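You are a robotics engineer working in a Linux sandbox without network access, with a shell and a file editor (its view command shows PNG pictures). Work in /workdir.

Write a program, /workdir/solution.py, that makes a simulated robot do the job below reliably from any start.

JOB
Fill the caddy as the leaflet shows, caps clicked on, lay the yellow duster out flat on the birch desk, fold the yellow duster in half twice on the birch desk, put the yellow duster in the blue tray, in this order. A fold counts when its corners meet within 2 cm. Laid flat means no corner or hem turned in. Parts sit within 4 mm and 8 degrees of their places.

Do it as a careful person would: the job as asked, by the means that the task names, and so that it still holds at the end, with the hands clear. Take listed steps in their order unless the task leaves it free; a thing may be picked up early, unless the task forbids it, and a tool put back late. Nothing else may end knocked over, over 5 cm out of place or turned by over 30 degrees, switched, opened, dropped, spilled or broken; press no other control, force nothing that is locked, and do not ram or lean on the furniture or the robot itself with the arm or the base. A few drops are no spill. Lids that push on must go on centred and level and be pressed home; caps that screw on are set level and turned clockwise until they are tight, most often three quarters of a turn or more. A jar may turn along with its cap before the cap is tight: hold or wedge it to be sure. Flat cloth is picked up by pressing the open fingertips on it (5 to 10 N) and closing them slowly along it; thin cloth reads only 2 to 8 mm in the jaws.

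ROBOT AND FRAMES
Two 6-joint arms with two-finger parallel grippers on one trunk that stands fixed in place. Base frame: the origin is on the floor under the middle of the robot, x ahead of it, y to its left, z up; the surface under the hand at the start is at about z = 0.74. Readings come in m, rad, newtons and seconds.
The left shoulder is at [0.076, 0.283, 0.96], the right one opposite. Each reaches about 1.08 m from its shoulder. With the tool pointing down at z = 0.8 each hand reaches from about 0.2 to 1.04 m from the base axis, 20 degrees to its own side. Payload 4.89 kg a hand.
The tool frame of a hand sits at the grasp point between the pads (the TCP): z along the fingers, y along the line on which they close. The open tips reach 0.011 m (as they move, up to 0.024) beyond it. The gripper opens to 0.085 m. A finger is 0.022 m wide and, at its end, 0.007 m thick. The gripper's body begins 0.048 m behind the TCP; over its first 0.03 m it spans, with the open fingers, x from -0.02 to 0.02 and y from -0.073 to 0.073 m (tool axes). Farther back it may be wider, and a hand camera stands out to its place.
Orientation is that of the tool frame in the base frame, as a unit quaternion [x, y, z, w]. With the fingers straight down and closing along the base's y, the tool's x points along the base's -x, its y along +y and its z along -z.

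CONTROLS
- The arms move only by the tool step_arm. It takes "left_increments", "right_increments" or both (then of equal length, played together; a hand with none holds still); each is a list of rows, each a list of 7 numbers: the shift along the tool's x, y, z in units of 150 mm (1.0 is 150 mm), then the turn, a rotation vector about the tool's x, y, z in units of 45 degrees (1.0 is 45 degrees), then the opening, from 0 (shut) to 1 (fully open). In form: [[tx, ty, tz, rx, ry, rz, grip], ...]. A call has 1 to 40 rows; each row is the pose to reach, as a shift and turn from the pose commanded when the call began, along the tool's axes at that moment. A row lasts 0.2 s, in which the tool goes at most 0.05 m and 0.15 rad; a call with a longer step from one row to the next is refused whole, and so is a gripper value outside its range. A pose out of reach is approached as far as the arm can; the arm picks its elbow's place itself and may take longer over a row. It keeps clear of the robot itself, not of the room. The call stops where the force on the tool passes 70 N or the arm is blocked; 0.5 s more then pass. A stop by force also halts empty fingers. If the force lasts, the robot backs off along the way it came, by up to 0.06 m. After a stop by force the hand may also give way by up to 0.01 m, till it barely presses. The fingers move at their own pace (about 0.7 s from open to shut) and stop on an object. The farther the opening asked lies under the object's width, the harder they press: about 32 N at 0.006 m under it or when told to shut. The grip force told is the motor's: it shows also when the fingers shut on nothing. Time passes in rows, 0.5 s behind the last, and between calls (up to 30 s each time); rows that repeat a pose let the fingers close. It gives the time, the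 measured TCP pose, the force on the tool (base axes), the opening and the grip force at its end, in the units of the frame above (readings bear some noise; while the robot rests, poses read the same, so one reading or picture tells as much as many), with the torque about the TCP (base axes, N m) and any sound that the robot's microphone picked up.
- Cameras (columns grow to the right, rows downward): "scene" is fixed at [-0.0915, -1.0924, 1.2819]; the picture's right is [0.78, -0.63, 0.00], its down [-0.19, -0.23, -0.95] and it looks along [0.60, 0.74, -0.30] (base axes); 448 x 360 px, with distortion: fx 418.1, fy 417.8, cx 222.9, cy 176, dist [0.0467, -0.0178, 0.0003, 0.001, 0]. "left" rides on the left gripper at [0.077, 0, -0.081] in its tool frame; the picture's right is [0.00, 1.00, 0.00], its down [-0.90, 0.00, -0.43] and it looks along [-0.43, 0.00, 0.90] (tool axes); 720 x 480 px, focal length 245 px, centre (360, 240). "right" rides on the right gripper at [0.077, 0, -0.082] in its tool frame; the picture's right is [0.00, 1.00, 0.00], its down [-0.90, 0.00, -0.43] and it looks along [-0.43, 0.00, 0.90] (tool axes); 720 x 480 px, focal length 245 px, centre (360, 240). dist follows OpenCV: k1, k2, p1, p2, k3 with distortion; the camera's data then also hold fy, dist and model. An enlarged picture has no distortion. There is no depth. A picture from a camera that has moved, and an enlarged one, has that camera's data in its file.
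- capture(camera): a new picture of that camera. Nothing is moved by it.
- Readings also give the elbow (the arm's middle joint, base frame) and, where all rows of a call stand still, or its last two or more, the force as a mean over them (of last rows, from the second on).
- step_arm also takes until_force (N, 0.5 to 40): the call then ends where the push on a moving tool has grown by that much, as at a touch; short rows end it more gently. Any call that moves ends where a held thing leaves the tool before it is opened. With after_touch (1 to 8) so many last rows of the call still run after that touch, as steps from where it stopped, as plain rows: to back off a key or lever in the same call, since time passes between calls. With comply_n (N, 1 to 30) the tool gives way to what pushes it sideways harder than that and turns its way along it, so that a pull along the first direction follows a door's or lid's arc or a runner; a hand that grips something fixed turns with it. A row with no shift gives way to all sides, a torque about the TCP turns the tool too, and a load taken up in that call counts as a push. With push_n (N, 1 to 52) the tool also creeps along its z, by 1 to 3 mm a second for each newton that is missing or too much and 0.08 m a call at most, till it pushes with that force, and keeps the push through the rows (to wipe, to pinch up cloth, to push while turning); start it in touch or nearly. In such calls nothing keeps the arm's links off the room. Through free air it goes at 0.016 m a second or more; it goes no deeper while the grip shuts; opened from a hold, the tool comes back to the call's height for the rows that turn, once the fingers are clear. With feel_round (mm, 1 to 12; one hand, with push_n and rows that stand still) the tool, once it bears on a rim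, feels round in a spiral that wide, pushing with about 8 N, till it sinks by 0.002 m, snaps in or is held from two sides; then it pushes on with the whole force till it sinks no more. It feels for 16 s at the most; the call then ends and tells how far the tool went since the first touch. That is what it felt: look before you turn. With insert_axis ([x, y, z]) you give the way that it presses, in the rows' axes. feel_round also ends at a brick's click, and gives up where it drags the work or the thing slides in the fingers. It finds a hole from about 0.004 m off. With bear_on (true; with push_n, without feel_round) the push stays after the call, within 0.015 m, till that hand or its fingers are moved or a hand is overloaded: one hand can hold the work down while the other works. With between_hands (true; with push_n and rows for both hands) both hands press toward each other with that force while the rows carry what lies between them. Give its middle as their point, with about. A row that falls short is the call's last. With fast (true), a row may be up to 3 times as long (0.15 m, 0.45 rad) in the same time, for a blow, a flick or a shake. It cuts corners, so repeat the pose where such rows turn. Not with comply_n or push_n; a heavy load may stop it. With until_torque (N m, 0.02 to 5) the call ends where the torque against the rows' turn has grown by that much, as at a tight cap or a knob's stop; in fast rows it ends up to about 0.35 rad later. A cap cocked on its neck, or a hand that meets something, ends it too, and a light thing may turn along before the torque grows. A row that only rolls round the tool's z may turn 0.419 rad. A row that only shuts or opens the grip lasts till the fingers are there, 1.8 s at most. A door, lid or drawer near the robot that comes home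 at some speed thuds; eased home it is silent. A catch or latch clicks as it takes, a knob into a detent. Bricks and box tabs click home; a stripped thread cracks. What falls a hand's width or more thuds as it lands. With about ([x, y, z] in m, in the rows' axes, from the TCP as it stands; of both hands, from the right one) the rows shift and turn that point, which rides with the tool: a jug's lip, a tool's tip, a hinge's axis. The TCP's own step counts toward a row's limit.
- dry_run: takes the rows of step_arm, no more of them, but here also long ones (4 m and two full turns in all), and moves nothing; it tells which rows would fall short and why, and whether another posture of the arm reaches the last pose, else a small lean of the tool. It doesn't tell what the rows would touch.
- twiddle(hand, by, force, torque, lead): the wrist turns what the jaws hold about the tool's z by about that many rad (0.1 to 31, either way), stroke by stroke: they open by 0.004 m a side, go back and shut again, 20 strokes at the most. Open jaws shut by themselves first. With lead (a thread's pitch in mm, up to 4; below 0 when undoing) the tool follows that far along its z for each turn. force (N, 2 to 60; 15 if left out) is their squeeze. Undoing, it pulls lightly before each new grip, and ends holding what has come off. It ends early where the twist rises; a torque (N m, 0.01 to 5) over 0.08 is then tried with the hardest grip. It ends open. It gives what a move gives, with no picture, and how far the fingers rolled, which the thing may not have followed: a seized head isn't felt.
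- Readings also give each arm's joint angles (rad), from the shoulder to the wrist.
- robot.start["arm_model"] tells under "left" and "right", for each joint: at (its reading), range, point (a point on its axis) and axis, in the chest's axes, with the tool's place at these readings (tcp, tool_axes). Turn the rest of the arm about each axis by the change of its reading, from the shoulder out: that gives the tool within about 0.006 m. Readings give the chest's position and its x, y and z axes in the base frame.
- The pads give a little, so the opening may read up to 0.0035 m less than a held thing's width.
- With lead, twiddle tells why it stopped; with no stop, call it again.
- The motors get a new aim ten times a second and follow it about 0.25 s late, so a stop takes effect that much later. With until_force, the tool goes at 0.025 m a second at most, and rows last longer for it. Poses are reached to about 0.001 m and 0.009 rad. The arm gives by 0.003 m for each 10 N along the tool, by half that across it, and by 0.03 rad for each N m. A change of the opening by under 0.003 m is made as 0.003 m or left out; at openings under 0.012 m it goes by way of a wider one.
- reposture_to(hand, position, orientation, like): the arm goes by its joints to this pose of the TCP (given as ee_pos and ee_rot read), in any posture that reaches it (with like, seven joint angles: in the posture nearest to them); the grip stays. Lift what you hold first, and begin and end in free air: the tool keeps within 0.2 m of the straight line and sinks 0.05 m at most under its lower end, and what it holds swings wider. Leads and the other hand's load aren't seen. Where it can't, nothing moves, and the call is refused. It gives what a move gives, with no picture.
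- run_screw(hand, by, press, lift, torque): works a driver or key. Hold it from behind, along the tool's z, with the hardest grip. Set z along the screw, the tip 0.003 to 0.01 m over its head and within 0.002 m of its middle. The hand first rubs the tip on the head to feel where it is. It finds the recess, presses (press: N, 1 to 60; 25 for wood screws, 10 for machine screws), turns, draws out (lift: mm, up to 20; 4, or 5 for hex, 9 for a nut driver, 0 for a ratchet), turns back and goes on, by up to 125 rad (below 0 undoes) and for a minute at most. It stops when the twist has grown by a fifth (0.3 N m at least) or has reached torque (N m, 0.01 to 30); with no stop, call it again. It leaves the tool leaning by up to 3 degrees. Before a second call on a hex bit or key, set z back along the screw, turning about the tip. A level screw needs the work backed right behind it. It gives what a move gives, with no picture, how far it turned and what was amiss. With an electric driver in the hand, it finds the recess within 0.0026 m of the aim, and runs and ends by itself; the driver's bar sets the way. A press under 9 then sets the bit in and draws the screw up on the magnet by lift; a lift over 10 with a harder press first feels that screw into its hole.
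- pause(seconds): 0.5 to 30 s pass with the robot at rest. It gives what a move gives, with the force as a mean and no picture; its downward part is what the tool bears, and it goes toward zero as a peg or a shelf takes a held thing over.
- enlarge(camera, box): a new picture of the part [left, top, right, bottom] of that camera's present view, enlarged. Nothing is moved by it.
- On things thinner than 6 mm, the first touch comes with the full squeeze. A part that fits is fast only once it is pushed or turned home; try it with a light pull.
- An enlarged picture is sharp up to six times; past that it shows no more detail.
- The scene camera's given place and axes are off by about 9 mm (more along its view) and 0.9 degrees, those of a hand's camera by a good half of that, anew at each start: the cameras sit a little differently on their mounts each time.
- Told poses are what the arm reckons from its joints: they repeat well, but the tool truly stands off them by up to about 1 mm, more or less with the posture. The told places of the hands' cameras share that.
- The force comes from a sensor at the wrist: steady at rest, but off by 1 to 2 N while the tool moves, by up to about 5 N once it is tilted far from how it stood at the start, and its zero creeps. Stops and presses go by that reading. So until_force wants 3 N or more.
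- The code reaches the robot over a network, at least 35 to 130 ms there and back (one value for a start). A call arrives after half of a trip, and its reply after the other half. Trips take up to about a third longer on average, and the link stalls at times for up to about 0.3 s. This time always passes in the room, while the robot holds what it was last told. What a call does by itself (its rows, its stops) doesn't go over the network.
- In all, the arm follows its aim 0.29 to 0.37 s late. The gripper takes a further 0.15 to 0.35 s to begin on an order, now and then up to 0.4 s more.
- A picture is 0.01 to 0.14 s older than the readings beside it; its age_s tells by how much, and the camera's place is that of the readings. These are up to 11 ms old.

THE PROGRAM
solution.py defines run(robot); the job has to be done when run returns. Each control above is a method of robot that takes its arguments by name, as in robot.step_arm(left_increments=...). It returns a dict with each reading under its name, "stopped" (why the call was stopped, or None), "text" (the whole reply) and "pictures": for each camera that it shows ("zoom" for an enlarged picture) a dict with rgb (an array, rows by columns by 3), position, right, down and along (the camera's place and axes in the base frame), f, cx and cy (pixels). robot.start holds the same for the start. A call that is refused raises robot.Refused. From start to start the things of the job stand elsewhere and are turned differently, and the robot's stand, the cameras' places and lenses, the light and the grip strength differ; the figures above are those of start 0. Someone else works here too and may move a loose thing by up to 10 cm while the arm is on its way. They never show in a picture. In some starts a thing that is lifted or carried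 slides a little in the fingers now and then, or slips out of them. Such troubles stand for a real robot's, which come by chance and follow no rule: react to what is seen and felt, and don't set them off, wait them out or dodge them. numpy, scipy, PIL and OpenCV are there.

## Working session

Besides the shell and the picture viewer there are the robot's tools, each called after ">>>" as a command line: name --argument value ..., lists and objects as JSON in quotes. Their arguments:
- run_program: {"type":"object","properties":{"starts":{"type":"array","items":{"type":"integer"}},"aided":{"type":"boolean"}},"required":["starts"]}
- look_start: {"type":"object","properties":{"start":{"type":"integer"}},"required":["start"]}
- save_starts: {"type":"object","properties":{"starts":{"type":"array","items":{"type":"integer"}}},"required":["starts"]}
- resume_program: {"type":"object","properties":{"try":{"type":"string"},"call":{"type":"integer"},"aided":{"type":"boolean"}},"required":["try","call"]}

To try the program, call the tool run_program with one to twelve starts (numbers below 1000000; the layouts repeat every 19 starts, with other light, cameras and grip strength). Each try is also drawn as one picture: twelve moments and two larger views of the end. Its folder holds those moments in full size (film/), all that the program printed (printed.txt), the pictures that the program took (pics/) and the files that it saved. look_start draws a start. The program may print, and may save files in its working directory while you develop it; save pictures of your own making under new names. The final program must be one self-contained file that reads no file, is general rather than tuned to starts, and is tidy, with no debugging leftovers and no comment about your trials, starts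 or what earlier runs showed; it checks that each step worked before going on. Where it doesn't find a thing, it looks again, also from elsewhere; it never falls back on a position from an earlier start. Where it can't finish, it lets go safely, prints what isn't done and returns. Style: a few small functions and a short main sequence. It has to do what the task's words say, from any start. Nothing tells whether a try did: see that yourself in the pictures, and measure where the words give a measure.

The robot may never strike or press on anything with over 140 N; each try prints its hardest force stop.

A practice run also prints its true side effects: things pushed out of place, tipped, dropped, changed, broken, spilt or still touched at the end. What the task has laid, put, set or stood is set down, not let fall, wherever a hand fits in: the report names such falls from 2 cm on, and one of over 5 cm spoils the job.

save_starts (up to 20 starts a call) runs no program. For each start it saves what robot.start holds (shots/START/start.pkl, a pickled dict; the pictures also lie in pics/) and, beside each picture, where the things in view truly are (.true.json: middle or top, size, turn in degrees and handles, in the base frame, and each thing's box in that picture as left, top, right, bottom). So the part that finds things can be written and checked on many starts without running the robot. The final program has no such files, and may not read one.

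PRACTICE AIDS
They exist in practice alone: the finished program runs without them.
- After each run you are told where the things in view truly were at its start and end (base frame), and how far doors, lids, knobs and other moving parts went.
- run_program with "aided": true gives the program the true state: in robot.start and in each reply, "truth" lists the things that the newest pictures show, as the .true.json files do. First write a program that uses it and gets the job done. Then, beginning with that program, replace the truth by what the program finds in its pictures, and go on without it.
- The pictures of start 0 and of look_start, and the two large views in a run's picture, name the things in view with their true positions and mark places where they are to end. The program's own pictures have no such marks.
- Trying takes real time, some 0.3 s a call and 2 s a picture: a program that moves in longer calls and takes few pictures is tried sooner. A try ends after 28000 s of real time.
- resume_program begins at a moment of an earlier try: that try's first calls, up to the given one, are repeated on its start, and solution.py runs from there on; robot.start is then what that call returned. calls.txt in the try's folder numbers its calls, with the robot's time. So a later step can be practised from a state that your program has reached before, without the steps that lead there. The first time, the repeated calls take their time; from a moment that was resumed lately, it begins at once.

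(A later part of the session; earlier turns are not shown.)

>>> run_program --starts '[0,1,2,4,6,7,8,11,12,14,16,18]' --aided true

```text
start 0: the program ran to its end; ended at 454 s after 200 calls; force stops 0; side effects: none; picture: runs/038_start0/film.png
truly, at the start (base frame, m): cleaning caddy middle [0.747, 0.487, 0.757], turned -83.0 degrees; mister bottle middle [0.485, 0.463, 0.799], turned -169.0 degrees; swab tube middle [0.562, 0.533, 0.786], turned -172.0 degrees; dusting brush middle [0.597, 0.462, 0.802], turned -90.0 degrees; air blower middle [0.691, 0.528, 0.784], turned 111.0 degrees; mister cap middle [0.477, 0.529, 0.76], turned -55.0 degrees; tube cap middle [0.458, 0.399, 0.755], turned -103.0 degrees; yellow duster middle [0.721, 0.159, 0.758], its own corners [[0.677, 0.141, 0.741], [0.635, 0.211, 0.764], [0.811, 0.152, 0.744], [0.834, 0.077, 0.742]], 21% lying open; blue tray top [0.586, -0.22, 0.744], turned -91.0 degrees; blue tray middle [0.586, -0.22, 0.754], turned -91.0 degrees; bottle board middle [0.549, 0.462, 0.754], turned -90.0 degrees
truly, at the end (base frame, m): cleaning caddy middle [0.747, 0.487, 0.757], turned -83.0 degrees; mister bottle middle [0.485, 0.463, 0.799], turned -169.0 degrees; swab tube middle [0.562, 0.533, 0.786], turned -172.0 degrees; dusting brush middle [0.597, 0.462, 0.802], turned -90.0 degrees; air blower middle [0.691, 0.528, 0.784], turned 111.0 degrees; mister cap middle [0.477, 0.529, 0.76], turned -55.0 degrees; tube cap middle [0.458, 0.399, 0.755], turned -103.0 degrees; yellow duster middle [0.587, -0.219, 0.749], its own corners [[0.674, -0.298, 0.748], [0.669, -0.3, 0.75], [0.678, -0.305, 0.745], [0.672, -0.294, 0.747]], 26% lying open; birch desk top [0.799,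 0.137, 0.74], turned 90.0 degrees; blue tray top [0.586, -0.22, 0.744], turned -91.0 degrees

start 1: the program ran to its end; ended at 407 s after 161 calls; force stops 0; side effects: none; picture: runs/038_start1/film.png
truly, at the start (base frame, m): cleaning caddy middle [0.796, 0.475, 0.757], turned -72.0 degrees; mister bottle middle [0.634, 0.56, 0.799], turned 68.0 degrees; swab tube middle [0.689, 0.523, 0.786], turned -56.0 degrees; dusting brush middle [0.657, 0.469, 0.802], turned -92.0 degrees; air blower middle [0.537, 0.572, 0.805], turned -168.0 degrees; mister cap middle [0.675, 0.427, 0.76], turned -66.0 degrees; tube cap middle [0.573, 0.367, 0.756], turned -76.0 degrees; yellow duster middle [0.79, 0.14, 0.76], its own corners [[0.753, 0.118, 0.741], [0.69, 0.188, 0.755], [0.887, 0.141, 0.741], [0.888, 0.072, 0.741]], 24% lying open; blue tray top [0.68, -0.245, 0.744], turned -88.0 degrees; blue tray middle [0.68, -0.245, 0.754], turned -88.0 degrees; bottle board middle [0.609, 0.471, 0.754], turned -92.0 degrees
truly, at the end (base frame, m): cleaning caddy middle [0.796, 0.475, 0.757], turned -72.0 degrees; mister bottle middle [0.634, 0.56, 0.799], turned 68.0 degrees; swab tube middle [0.689, 0.523, 0.786], turned -56.0 degrees; dusting brush middle [0.657, 0.469, 0.802], turned -92.0 degrees; air blower middle [0.537, 0.572, 0.805], turned -168.0 degrees; mister cap middle [0.675, 0.427, 0.76], turned -66.0 degrees; tube cap middle [0.573, 0.367, 0.756], turned -76.0 degrees; yellow duster middle [0.672, 0.125, 0.744], its own corners [[0.533, -0.061, 0.745], [0.82, -0.031, 0.741], [0.843, 0.307, 0.742], [0.506, 0.274, 0.754]], 91% lying open; birch desk top [0.849, 0.137, 0.74], turned 90.0 degrees; blue tray top [0.68, -0.245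, 0.744], turned -88.0 degrees; blue tray middle [0.68, -0.245, 0.754], turned -88.0 degrees

start 2: the program ran to its end; ended at 401 s after 164 calls; force stops 0; side effects: none; picture: runs/038_start2/film.png
truly, at the start (base frame, m): cleaning caddy middle [0.714, 0.375, 0.757], turned -91.0 degrees; mister bottle middle [0.553, 0.541, 0.759], turned 3.0 degrees; swab tube middle [0.559, 0.375, 0.786], turned -78.0 degrees; dusting brush middle [0.597, 0.362, 0.802], turned -90.0 degrees; air blower middle [0.505, 0.296, 0.805], turned -90.0 degrees; mister cap middle [0.488, 0.411, 0.76], turned -157.0 degrees; tube cap middle [0.468, 0.359, 0.757], turned -62.0 degrees; yellow duster middle [0.645, 0.056, 0.758], its own corners [[0.603, -0.001, 0.741], [0.56, 0.108, 0.757], [0.754, 0.064, 0.741], [0.728, -0.02, 0.741]], 21% lying open; birch desk top [0.799, 0.037, 0.74], turned 90.0 degrees; blue tray top [0.658, -0.371, 0.744], turned -119.0 degrees; bottle board middle [0.549, 0.362, 0.754], turned -90.0 degrees; blue tray middle [0.658, -0.371, 0.754], turned -119.0 degrees
truly, at the end (base frame, m): cleaning caddy middle [0.714, 0.375, 0.757], turned -91.0 degrees; mister bottle middle [0.553, 0.541, 0.759], turned 3.0 degrees; swab tube middle [0.559, 0.375, 0.786], turned -78.0 degrees; dusting brush middle [0.597, 0.362, 0.802], turned -90.0 degrees; air blower middle [0.505, 0.296, 0.805], turned -90.0 degrees; mister cap middle [0.488, 0.411, 0.76], turned -157.0 degrees; tube cap middle [0.468, 0.359, 0.757], turned -62.0 degrees; yellow duster middle [0.741, 0.048, 0.752], its own corners [[0.67, 0.226, 0.741], [0.686, 0.114, 0.75], [0.69, -0.123, 0.747], [0.723, 0.061, 0.742]], 26% lying open; birch desk top [0.799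, 0.037, 0.74], turned 90.0 degrees; blue tray top [0.658, -0.371, 0.744], turned -119.0 degrees; blue tray middle [0.658, -0.371, 0.754], turned -119.0 degrees

start 4: the program ran to its end; ended at 489 s after 211 calls; force stops 0; side effects: none; picture: runs/038_start4/film.png
truly, at the start (base frame, m): cleaning caddy middle [0.754, 0.46, 0.757], turned -87.0 degrees; mister bottle middle [0.583, 0.513, 0.799], turned -31.0 degrees; swab tube middle [0.525, 0.44, 0.786], turned 86.0 degrees; dusting brush middle [0.596, 0.413, 0.802], turned -93.0 degrees; air blower middle [0.502, 0.327, 0.805], turned 85.0 degrees; mister cap middle [0.451, 0.425, 0.757], turned 98.0 degrees; tube cap middle [0.511, 0.524, 0.755], turned 24.0 degrees; yellow duster middle [0.727, 0.098, 0.76], its own corners [[0.671, 0.087, 0.741], [0.625, 0.163, 0.754], [0.813, 0.073, 0.742], [0.78, 0.009, 0.744]], 23% lying open; blue tray top [0.598, -0.281, 0.744], turned -97.0 degrees; bottle board middle [0.548, 0.416, 0.754], turned -93.0 degrees; blue tray middle [0.598, -0.281, 0.754], turned -97.0 degrees
truly, at the end (base frame, m): cleaning caddy middle [0.754, 0.46, 0.757], turned -87.0 degrees; mister bottle middle [0.583, 0.513, 0.799], turned -31.0 degrees; swab tube middle [0.525, 0.44, 0.786], turned 86.0 degrees; dusting brush middle [0.596, 0.413, 0.802], turned -93.0 degrees; air blower middle [0.502, 0.327, 0.805], turned 85.0 degrees; mister cap middle [0.451, 0.425, 0.757], turned 98.0 degrees; tube cap middle [0.511, 0.524, 0.755], turned 24.0 degrees; yellow duster middle [0.598, -0.28, 0.748], its own corners [[0.67, -0.381, 0.749], [0.672, -0.369, 0.749], [0.665, -0.375, 0.757], [0.672, -0.38, 0.747]], 26% lying open; birch desk top [0.799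, 0.087, 0.74], turned 90.0 degrees; blue tray top [0.598, -0.281, 0.744], turned -97.0 degrees

start 6: the program ran to its end; ended at 409 s after 164 calls; force stops 0; side effects: none; picture: runs/038_start6/film.png
truly, at the start (base frame, m): cleaning caddy middle [0.758, 0.46, 0.757], turned 112.0 degrees; mister bottle middle [0.703, 0.37, 0.759], turned 88.0 degrees; swab tube middle [0.553, 0.512, 0.754], turned -173.0 degrees; dusting brush middle [0.597, 0.362, 0.802], turned -90.0 degrees; air blower middle [0.474, 0.311, 0.805], turned -14.0 degrees; mister cap middle [0.53, 0.446, 0.76], turned -17.0 degrees; tube cap middle [0.481, 0.375, 0.757], turned -70.0 degrees; yellow duster middle [0.724, 0.045, 0.76], its own corners [[0.675, 0.017, 0.741], [0.638, 0.107, 0.756], [0.791, 0.02, 0.741], [0.815, -0.056, 0.741]], 22% lying open; birch desk top [0.799, 0.037, 0.74], turned 90.0 degrees; blue tray top [0.559, -0.325, 0.744], turned -89.0 degrees; blue tray middle [0.559, -0.325, 0.754], turned -89.0 degrees; bottle board middle [0.549, 0.362, 0.754], turned -90.0 degrees
truly, at the end (base frame, m): cleaning caddy middle [0.758, 0.46, 0.757], turned 112.0 degrees; mister bottle middle [0.703, 0.37, 0.759], turned 88.0 degrees; swab tube middle [0.553, 0.512, 0.754], turned -173.0 degrees; dusting brush middle [0.597, 0.362, 0.802], turned -90.0 degrees; air blower middle [0.474, 0.311, 0.805], turned -14.0 degrees; mister cap middle [0.53, 0.446, 0.76], turned -17.0 degrees; tube cap middle [0.481, 0.375, 0.757], turned -70.0 degrees; yellow duster middle [0.704, -0.05, 0.748], its own corners [[0.757, -0.14, 0.742], [0.702, -0.184, 0.746], [0.542, 0.096, 0.748], [0.721, 0.062, 0.742]], 43% lying open; birch desk top [0.799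, 0.037, 0.74], turned 90.0 degrees; blue tray top [0.559, -0.325, 0.744], turned -89.0 degrees; blue tray middle [0.559, -0.325, 0.754], turned -89.0 degrees

start 7: the program ran to its end; ended at 591 s after 250 calls; force stops 0; side effects: none; picture: runs/038_start7/film.png
truly, at the start (base frame, m): cleaning caddy middle [0.778, 0.483, 0.757], turned 82.0 degrees; mister bottle middle [0.633, 0.352, 0.799], turned -88.0 degrees; swab tube middle [0.588, 0.4, 0.786], turned -148.0 degrees; dusting brush middle [0.631, 0.418, 0.802], turned -88.0 degrees; air blower middle [0.508, 0.354, 0.805], turned 151.0 degrees; mister cap middle [0.603, 0.48, 0.76], turned -17.0 degrees; tube cap middle [0.528, 0.459, 0.757], turned -33.0 degrees; yellow duster middle [0.747, 0.082, 0.762], its own corners [[0.686, 0.077, 0.754], [0.657, 0.131, 0.747], [0.818, 0.032, 0.758], [0.862, -0.002, 0.742]], 20% lying open; birch desk top [0.849, 0.087, 0.74], turned 90.0 degrees; blue tray top [0.677, -0.312, 0.744], turned -98.0 degrees; bottle board middle [0.583, 0.416, 0.754], turned -88.0 degrees; blue tray middle [0.677, -0.312, 0.754], turned -98.0 degrees; caddy leaflet middle [1.058, 0.318, 0.873], turned -106.0 degrees
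truly, at the end (base frame, m): cleaning caddy middle [0.778, 0.483, 0.757], turned 82.0 degrees; mister bottle middle [0.633, 0.352, 0.799], turned -88.0 degrees; swab tube middle [0.588, 0.4, 0.786], turned -148.0 degrees; dusting brush middle [0.631, 0.418, 0.802], turned -88.0 degrees; air blower middle [0.209, 0.1, 0.069], turned 90.0 degrees; mister cap middle [0.603, 0.48, 0.76], turned -17.0 degrees; tube cap middle [0.528, 0.459, 0.757], turned -33.0 degrees; yellow duster middle [0.678, -0.312, 0.749], its own corners [[0.743, -0.408, 0.762], [0.753, -0.401, 0.753], [0.753, -0.4, 0.748], [0.753, -0.409, 0.747]], 26% lying open; birch desk top [0.849, 0.087, 0.74], turned 90.0 degrees; blue tray top [0.677, -0.312, 0.744], turned -98.0 degrees

start 8: the program ran to its end; ended at 411 s after 174 calls; force stops 0; side effects: none; picture: runs/038_start8/film.png
truly, at the start (base frame, m): cleaning caddy middle [0.741, 0.424, 0.757], turned -99.0 degrees; mister bottle middle [0.592, 0.502, 0.799], turned -19.0 degrees; swab tube middle [0.555, 0.403, 0.786], turned -135.0 degrees; dusting brush middle [0.597, 0.412, 0.802], turned -90.0 degrees; air blower middle [0.505, 0.346, 0.805], turned -90.0 degrees; mister cap middle [0.481, 0.536, 0.753], turned -14.0 degrees; tube cap middle [0.646, 0.419, 0.754], turned 15.0 degrees; yellow duster middle [0.71, 0.111, 0.757], its own corners [[0.661, 0.079, 0.741], [0.608, 0.144, 0.755], [0.796, 0.129, 0.741], [0.833, 0.045, 0.741]], 27% lying open; birch desk top [0.799, 0.087, 0.74], turned 90.0 degrees; blue tray top [0.625, -0.309, 0.744], turned -80.0 degrees; blue tray middle [0.625, -0.309, 0.754], turned -80.0 degrees; bottle board middle [0.549, 0.412, 0.754], turned -90.0 degrees
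truly, at the end (base frame, m): cleaning caddy middle [0.741, 0.424, 0.757], turned -99.0 degrees; mister bottle middle [0.592, 0.502, 0.799], turned -19.0 degrees; swab tube middle [0.555, 0.403, 0.786], turned -135.0 degrees; dusting brush middle [0.597, 0.412, 0.802], turned -90.0 degrees; air blower middle [0.505, 0.346, 0.805], turned -90.0 degrees; mister cap middle [0.481, 0.536, 0.753], turned -14.0 degrees; tube cap middle [0.646, 0.419, 0.754], turned 15.0 degrees; yellow duster middle [0.585, 0.053, 0.745], its own corners [[0.476, -0.073, 0.741], [0.758, -0.11, 0.741], [0.711, 0.222, 0.741], [0.425, 0.161, 0.75]], 82% lying open; birch desk top [0.799, 0.087, 0.74], turned 90.0 degrees; blue tray top [0.625, -0.309, 0.744], turned -80.0 degrees; blue tray middle [0.625, -0.309, 0.754], turned -80.0 degrees

start 11: the program ran to its end; ended at 382 s after 157 calls; force stops 0; side effects: none; picture: runs/038_start11/film.png
truly, at the start (base frame, m): cleaning caddy middle [0.734, 0.475, 0.757], turned -109.0 degrees; mister bottle middle [0.577, 0.399, 0.799], turned -86.0 degrees; swab tube middle [0.598, 0.542, 0.786], turned 33.0 degrees; dusting brush middle [0.573, 0.465, 0.802], turned -86.0 degrees; air blower middle [0.474, 0.386, 0.805], turned -53.0 degrees; mister cap middle [0.473, 0.524, 0.76], turned -86.0 degrees; tube cap middle [0.477, 0.458, 0.757], turned -86.0 degrees; yellow duster middle [0.726, 0.153, 0.759], its own corners [[0.697, 0.111, 0.741], [0.615, 0.175, 0.755], [0.832, 0.152, 0.743], [0.86, 0.092, 0.741]], 21% lying open; birch desk top [0.799, 0.137, 0.74], turned 90.0 degrees; blue tray top [0.598, -0.232, 0.744], turned -95.0 degrees; blue tray middle [0.598, -0.232, 0.754], turned -95.0 degrees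; bottle board middle [0.525, 0.461, 0.754], turned -86.0 degrees
truly, at the end (base frame, m): cleaning caddy middle [0.734, 0.475, 0.757], turned -109.0 degrees; mister bottle middle [0.577, 0.399, 0.799], turned -86.0 degrees; swab tube middle [0.598, 0.542, 0.786], turned 33.0 degrees; dusting brush middle [0.573, 0.465, 0.802], turned -86.0 degrees; air blower middle [0.474, 0.386, 0.805], turned -53.0 degrees; mister cap middle [0.473, 0.524, 0.76], turned -86.0 degrees; tube cap middle [0.477, 0.458, 0.757], turned -86.0 degrees; yellow duster middle [0.65, 0.173, 0.748], its own corners [[0.436, 0.103, 0.741], [0.614, 0.083, 0.763], [0.736, 0.226, 0.767], [0.714, 0.055, 0.754]], 40% lying open; birch desk top [0.799, 0.137, 0.74], turned 90.0 degrees; blue tray top [0.598, -0.232, 0.744], turned -95.0 degrees; blue tray middle [0.598, -0.232, 0.754], turned -95.0 degrees

start 12: the program ran to its end; ended at 441 s after 198 calls; force stops 0; side effects: none; picture: runs/038_start12/film.png
truly, at the start (base frame, m): cleaning caddy middle [0.735, 0.439, 0.757], turned -67.0 degrees; mister bottle middle [0.58, 0.345, 0.799], turned -85.0 degrees; swab tube middle [0.599, 0.498, 0.786], turned 39.0 degrees; dusting brush middle [0.574, 0.411, 0.802], turned -85.0 degrees; air blower middle [0.538, 0.476, 0.805], turned 102.0 degrees; mister cap middle [0.493, 0.323, 0.76], turned -165.0 degrees; tube cap middle [0.495, 0.387, 0.757], turned 82.0 degrees; yellow duster middle [0.669, 0.114, 0.76], its own corners [[0.643, 0.067, 0.741], [0.56, 0.132, 0.748], [0.766, 0.116, 0.743], [0.782, 0.058, 0.756]], 21% lying open; birch desk top [0.799, 0.087, 0.74], turned 90.0 degrees; blue tray top [0.604, -0.276, 0.744], turned -80.0 degrees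; blue tray middle [0.604, -0.276, 0.754], turned -80.0 degrees; bottle board middle [0.526, 0.406, 0.754], turned -85.0 degrees; caddy leaflet middle [1.04, 0.338, 0.873], turned -86.0 degrees
truly, at the end (base frame, m): cleaning caddy middle [0.735, 0.439, 0.757], turned -67.0 degrees; mister bottle middle [0.58, 0.345, 0.799], turned -85.0 degrees; swab tube middle [0.599, 0.498, 0.786], turned 39.0 degrees; dusting brush middle [0.574, 0.411, 0.802], turned -85.0 degrees; air blower middle [0.538, 0.476, 0.805], turned 102.0 degrees; mister cap middle [0.493, 0.323, 0.76], turned -165.0 degrees; tube cap middle [0.495, 0.387, 0.757], turned 82.0 degrees; yellow duster middle [0.545, 0.073, 0.741], its own corners [[0.382, -0.017, 0.719], [0.721, -0.002, 0.746], [0.723, -0.007, 0.741], [0.382, -0.016, 0.716]], 48% lying open; birch desk top [0.799, 0.087, 0.74], turned 90.0 degrees; blue tray top [0.604, -0.276, 0.744], turned -80.0 degrees; bottle board middle [0.526, 0.406, 0.754], turned -85.0 degrees; blue tray middle [0.604, -0.276, 0.754], turned -80.0 degrees

start 14: the program ran to its end; ended at 219 s after 95 calls; force stops 0; side effects: none; picture: runs/038_start14/film.png
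truly, at the start (base frame, m): cleaning caddy middle [0.735, 0.507, 0.757], turned -50.0 degrees; mister bottle middle [0.599, 0.501, 0.799], turned 136.0 degrees; swab tube middle [0.519, 0.506, 0.786], turned -45.0 degrees; dusting brush middle [0.591, 0.413, 0.802], turned -90.0 degrees; air blower middle [0.612, 0.363, 0.805], turned 179.0 degrees; mister cap middle [0.543, 0.415, 0.76], turned 114.0 degrees; tube cap middle [0.495, 0.413, 0.757], turned -90.0 degrees; yellow duster middle [0.688, 0.111, 0.758], its own corners [[0.646, 0.094, 0.742], [0.595, 0.15, 0.779], [0.798, 0.139, 0.741], [0.807, 0.043, 0.741]], 24% lying open; birch desk top [0.799, 0.087, 0.74], turned 90.0 degrees; blue tray top [0.622, -0.282, 0.744], turned -78.0 degrees; bottle board middle [0.543, 0.413, 0.754], turned -90.0 degrees; blue tray middle [0.622, -0.282, 0.754], turned -78.0 degrees
truly, at the end (base frame, m): cleaning caddy middle [0.735, 0.507, 0.757], turned -50.0 degrees; mister bottle middle [0.599, 0.501, 0.799], turned 136.0 degrees; swab tube middle [0.519, 0.506, 0.786], turned -45.0 degrees; dusting brush middle [0.591, 0.413, 0.802], turned -90.0 degrees; air blower middle [0.612, 0.363, 0.805], turned 179.0 degrees; mister cap middle [0.543, 0.415, 0.76], turned 114.0 degrees; tube cap middle [0.495, 0.413, 0.757], turned -90.0 degrees; yellow duster middle [0.627, 0.077, 0.745], its own corners [[0.805, 0.014, 0.741], [0.531, -0.046, 0.741], [0.526, -0.044, 0.741], [0.8, 0.027, 0.743]], 45% lying open; birch desk top [0.799, 0.087, 0.74], turned 90.0 degrees; blue tray top [0.622, -0.282, 0.744], turned -78.0 degrees; blue tray middle [0.622, -0.282, 0.754], turned -78.0 degrees

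start 16: the program ran to its end; ended at 420 s after 174 calls; force stops 0; side effects: none; picture: runs/038_start16/film.png
truly, at the start (base frame, m): cleaning caddy middle [0.799, 0.459, 0.757], turned 72.0 degrees; mister bottle middle [0.667, 0.418, 0.799], turned -95.0 degrees; swab tube middle [0.575, 0.449, 0.786], turned -28.0 degrees; dusting brush middle [0.647, 0.362, 0.802], turned -90.0 degrees; air blower middle [0.522, 0.272, 0.805], turned -118.0 degrees; mister cap middle [0.484, 0.41, 0.753], turned 91.0 degrees; tube cap middle [0.608, 0.372, 0.757], turned -70.0 degrees; yellow duster middle [0.73, 0.032, 0.758], its own corners [[0.686, 0.008, 0.744], [0.634, 0.087, 0.754], [0.852, 0.083, 0.742], [0.784, -0.061, 0.741]], 24% lying open; birch desk top [0.849, 0.037, 0.74], turned 90.0 degrees; blue tray top [0.715, -0.394, 0.744], turned -88.0 degrees; bottle board middle [0.599, 0.362, 0.754], turned -90.0 degrees; blue tray middle [0.715, -0.394, 0.754], turned -88.0 degrees; caddy leaflet middle [1.049, 0.341, 0.873], turned -87.0 degrees
truly, at the end (base frame, m): cleaning caddy middle [0.799, 0.459, 0.757], turned 72.0 degrees; mister bottle middle [0.667, 0.418, 0.799], turned -95.0 degrees; swab tube middle [0.575, 0.449, 0.786], turned -28.0 degrees; dusting brush middle [0.647, 0.362, 0.802], turned -90.0 degrees; air blower middle [0.522, 0.272, 0.805], turned -118.0 degrees; mister cap middle [0.484, 0.41, 0.753], turned 91.0 degrees; tube cap middle [0.608, 0.372, 0.757], turned -70.0 degrees; yellow duster middle [0.624, 0.023, 0.743], its own corners [[0.779, -0.168, 0.741], [0.445, -0.121, 0.729], [0.475, 0.162, 0.741], [0.79, 0.148, 0.741]], 93% lying open; birch desk top [0.849, 0.037, 0.74], turned 90.0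 degrees; blue tray top [0.715, -0.394, 0.744], turned -88.0 degrees; blue tray middle [0.715, -0.394, 0.754], turned -88.0 degrees

start 18: the program ran to its end; ended at 408 s after 175 calls; force stops 0; side effects: kit blower on the floor; picture: runs/038_start18/film.png
truly, at the start (base frame, m): cleaning caddy middle [0.736, 0.378, 0.757], turned -98.0 degrees; mister bottle middle [0.614, 0.319, 0.799], turned -9.0 degrees; swab tube middle [0.651, 0.471, 0.753], turned 97.0 degrees; dusting brush middle [0.581, 0.364, 0.802], turned -82.0 degrees; air blower middle [0.466, 0.255, 0.805], turned -129.0 degrees; mister cap middle [0.539, 0.434, 0.76], turned -11.0 degrees; tube cap middle [0.486, 0.351, 0.757], turned -82.0 degrees; yellow duster middle [0.714, 0.064, 0.759], its own corners [[0.673, 0.043, 0.741], [0.617, 0.11, 0.747], [0.783, 0.079, 0.75], [0.816, -0.033, 0.741]], 21% lying open; birch desk top [0.799, 0.037, 0.74], turned 90.0 degrees; blue tray top [0.646, -0.368, 0.744], turned -88.0 degrees; blue tray middle [0.646, -0.368, 0.754], turned -88.0 degrees; bottle board middle [0.534, 0.358, 0.754], turned -82.0 degrees
truly, at the end (base frame, m): cleaning caddy middle [0.736, 0.378, 0.757], turned -98.0 degrees; mister bottle middle [0.614, 0.319, 0.799], turned -9.0 degrees; swab tube middle [0.651, 0.471, 0.753], turned 97.0 degrees; dusting brush middle [0.581, 0.364, 0.802], turned -82.0 degrees; air blower middle [0.321, 0.323, 0.024], turned -56.0 degrees; mister cap middle [0.539, 0.434, 0.76], turned -11.0 degrees; tube cap middle [0.486, 0.351, 0.757], turned -82.0 degrees; yellow duster middle [0.646, -0.376, 0.748], its own corners [[0.739, -0.453, 0.748], [0.733, -0.452, 0.75], [0.739, -0.456, 0.745],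 [0.735, -0.454, 0.747]], 26% lying open; birch desk top [0.799, 0.037, 0.74], turned 90.0 degrees; blue tray top [0.646, -0.368, 0.744], turned -88.0 degrees
```

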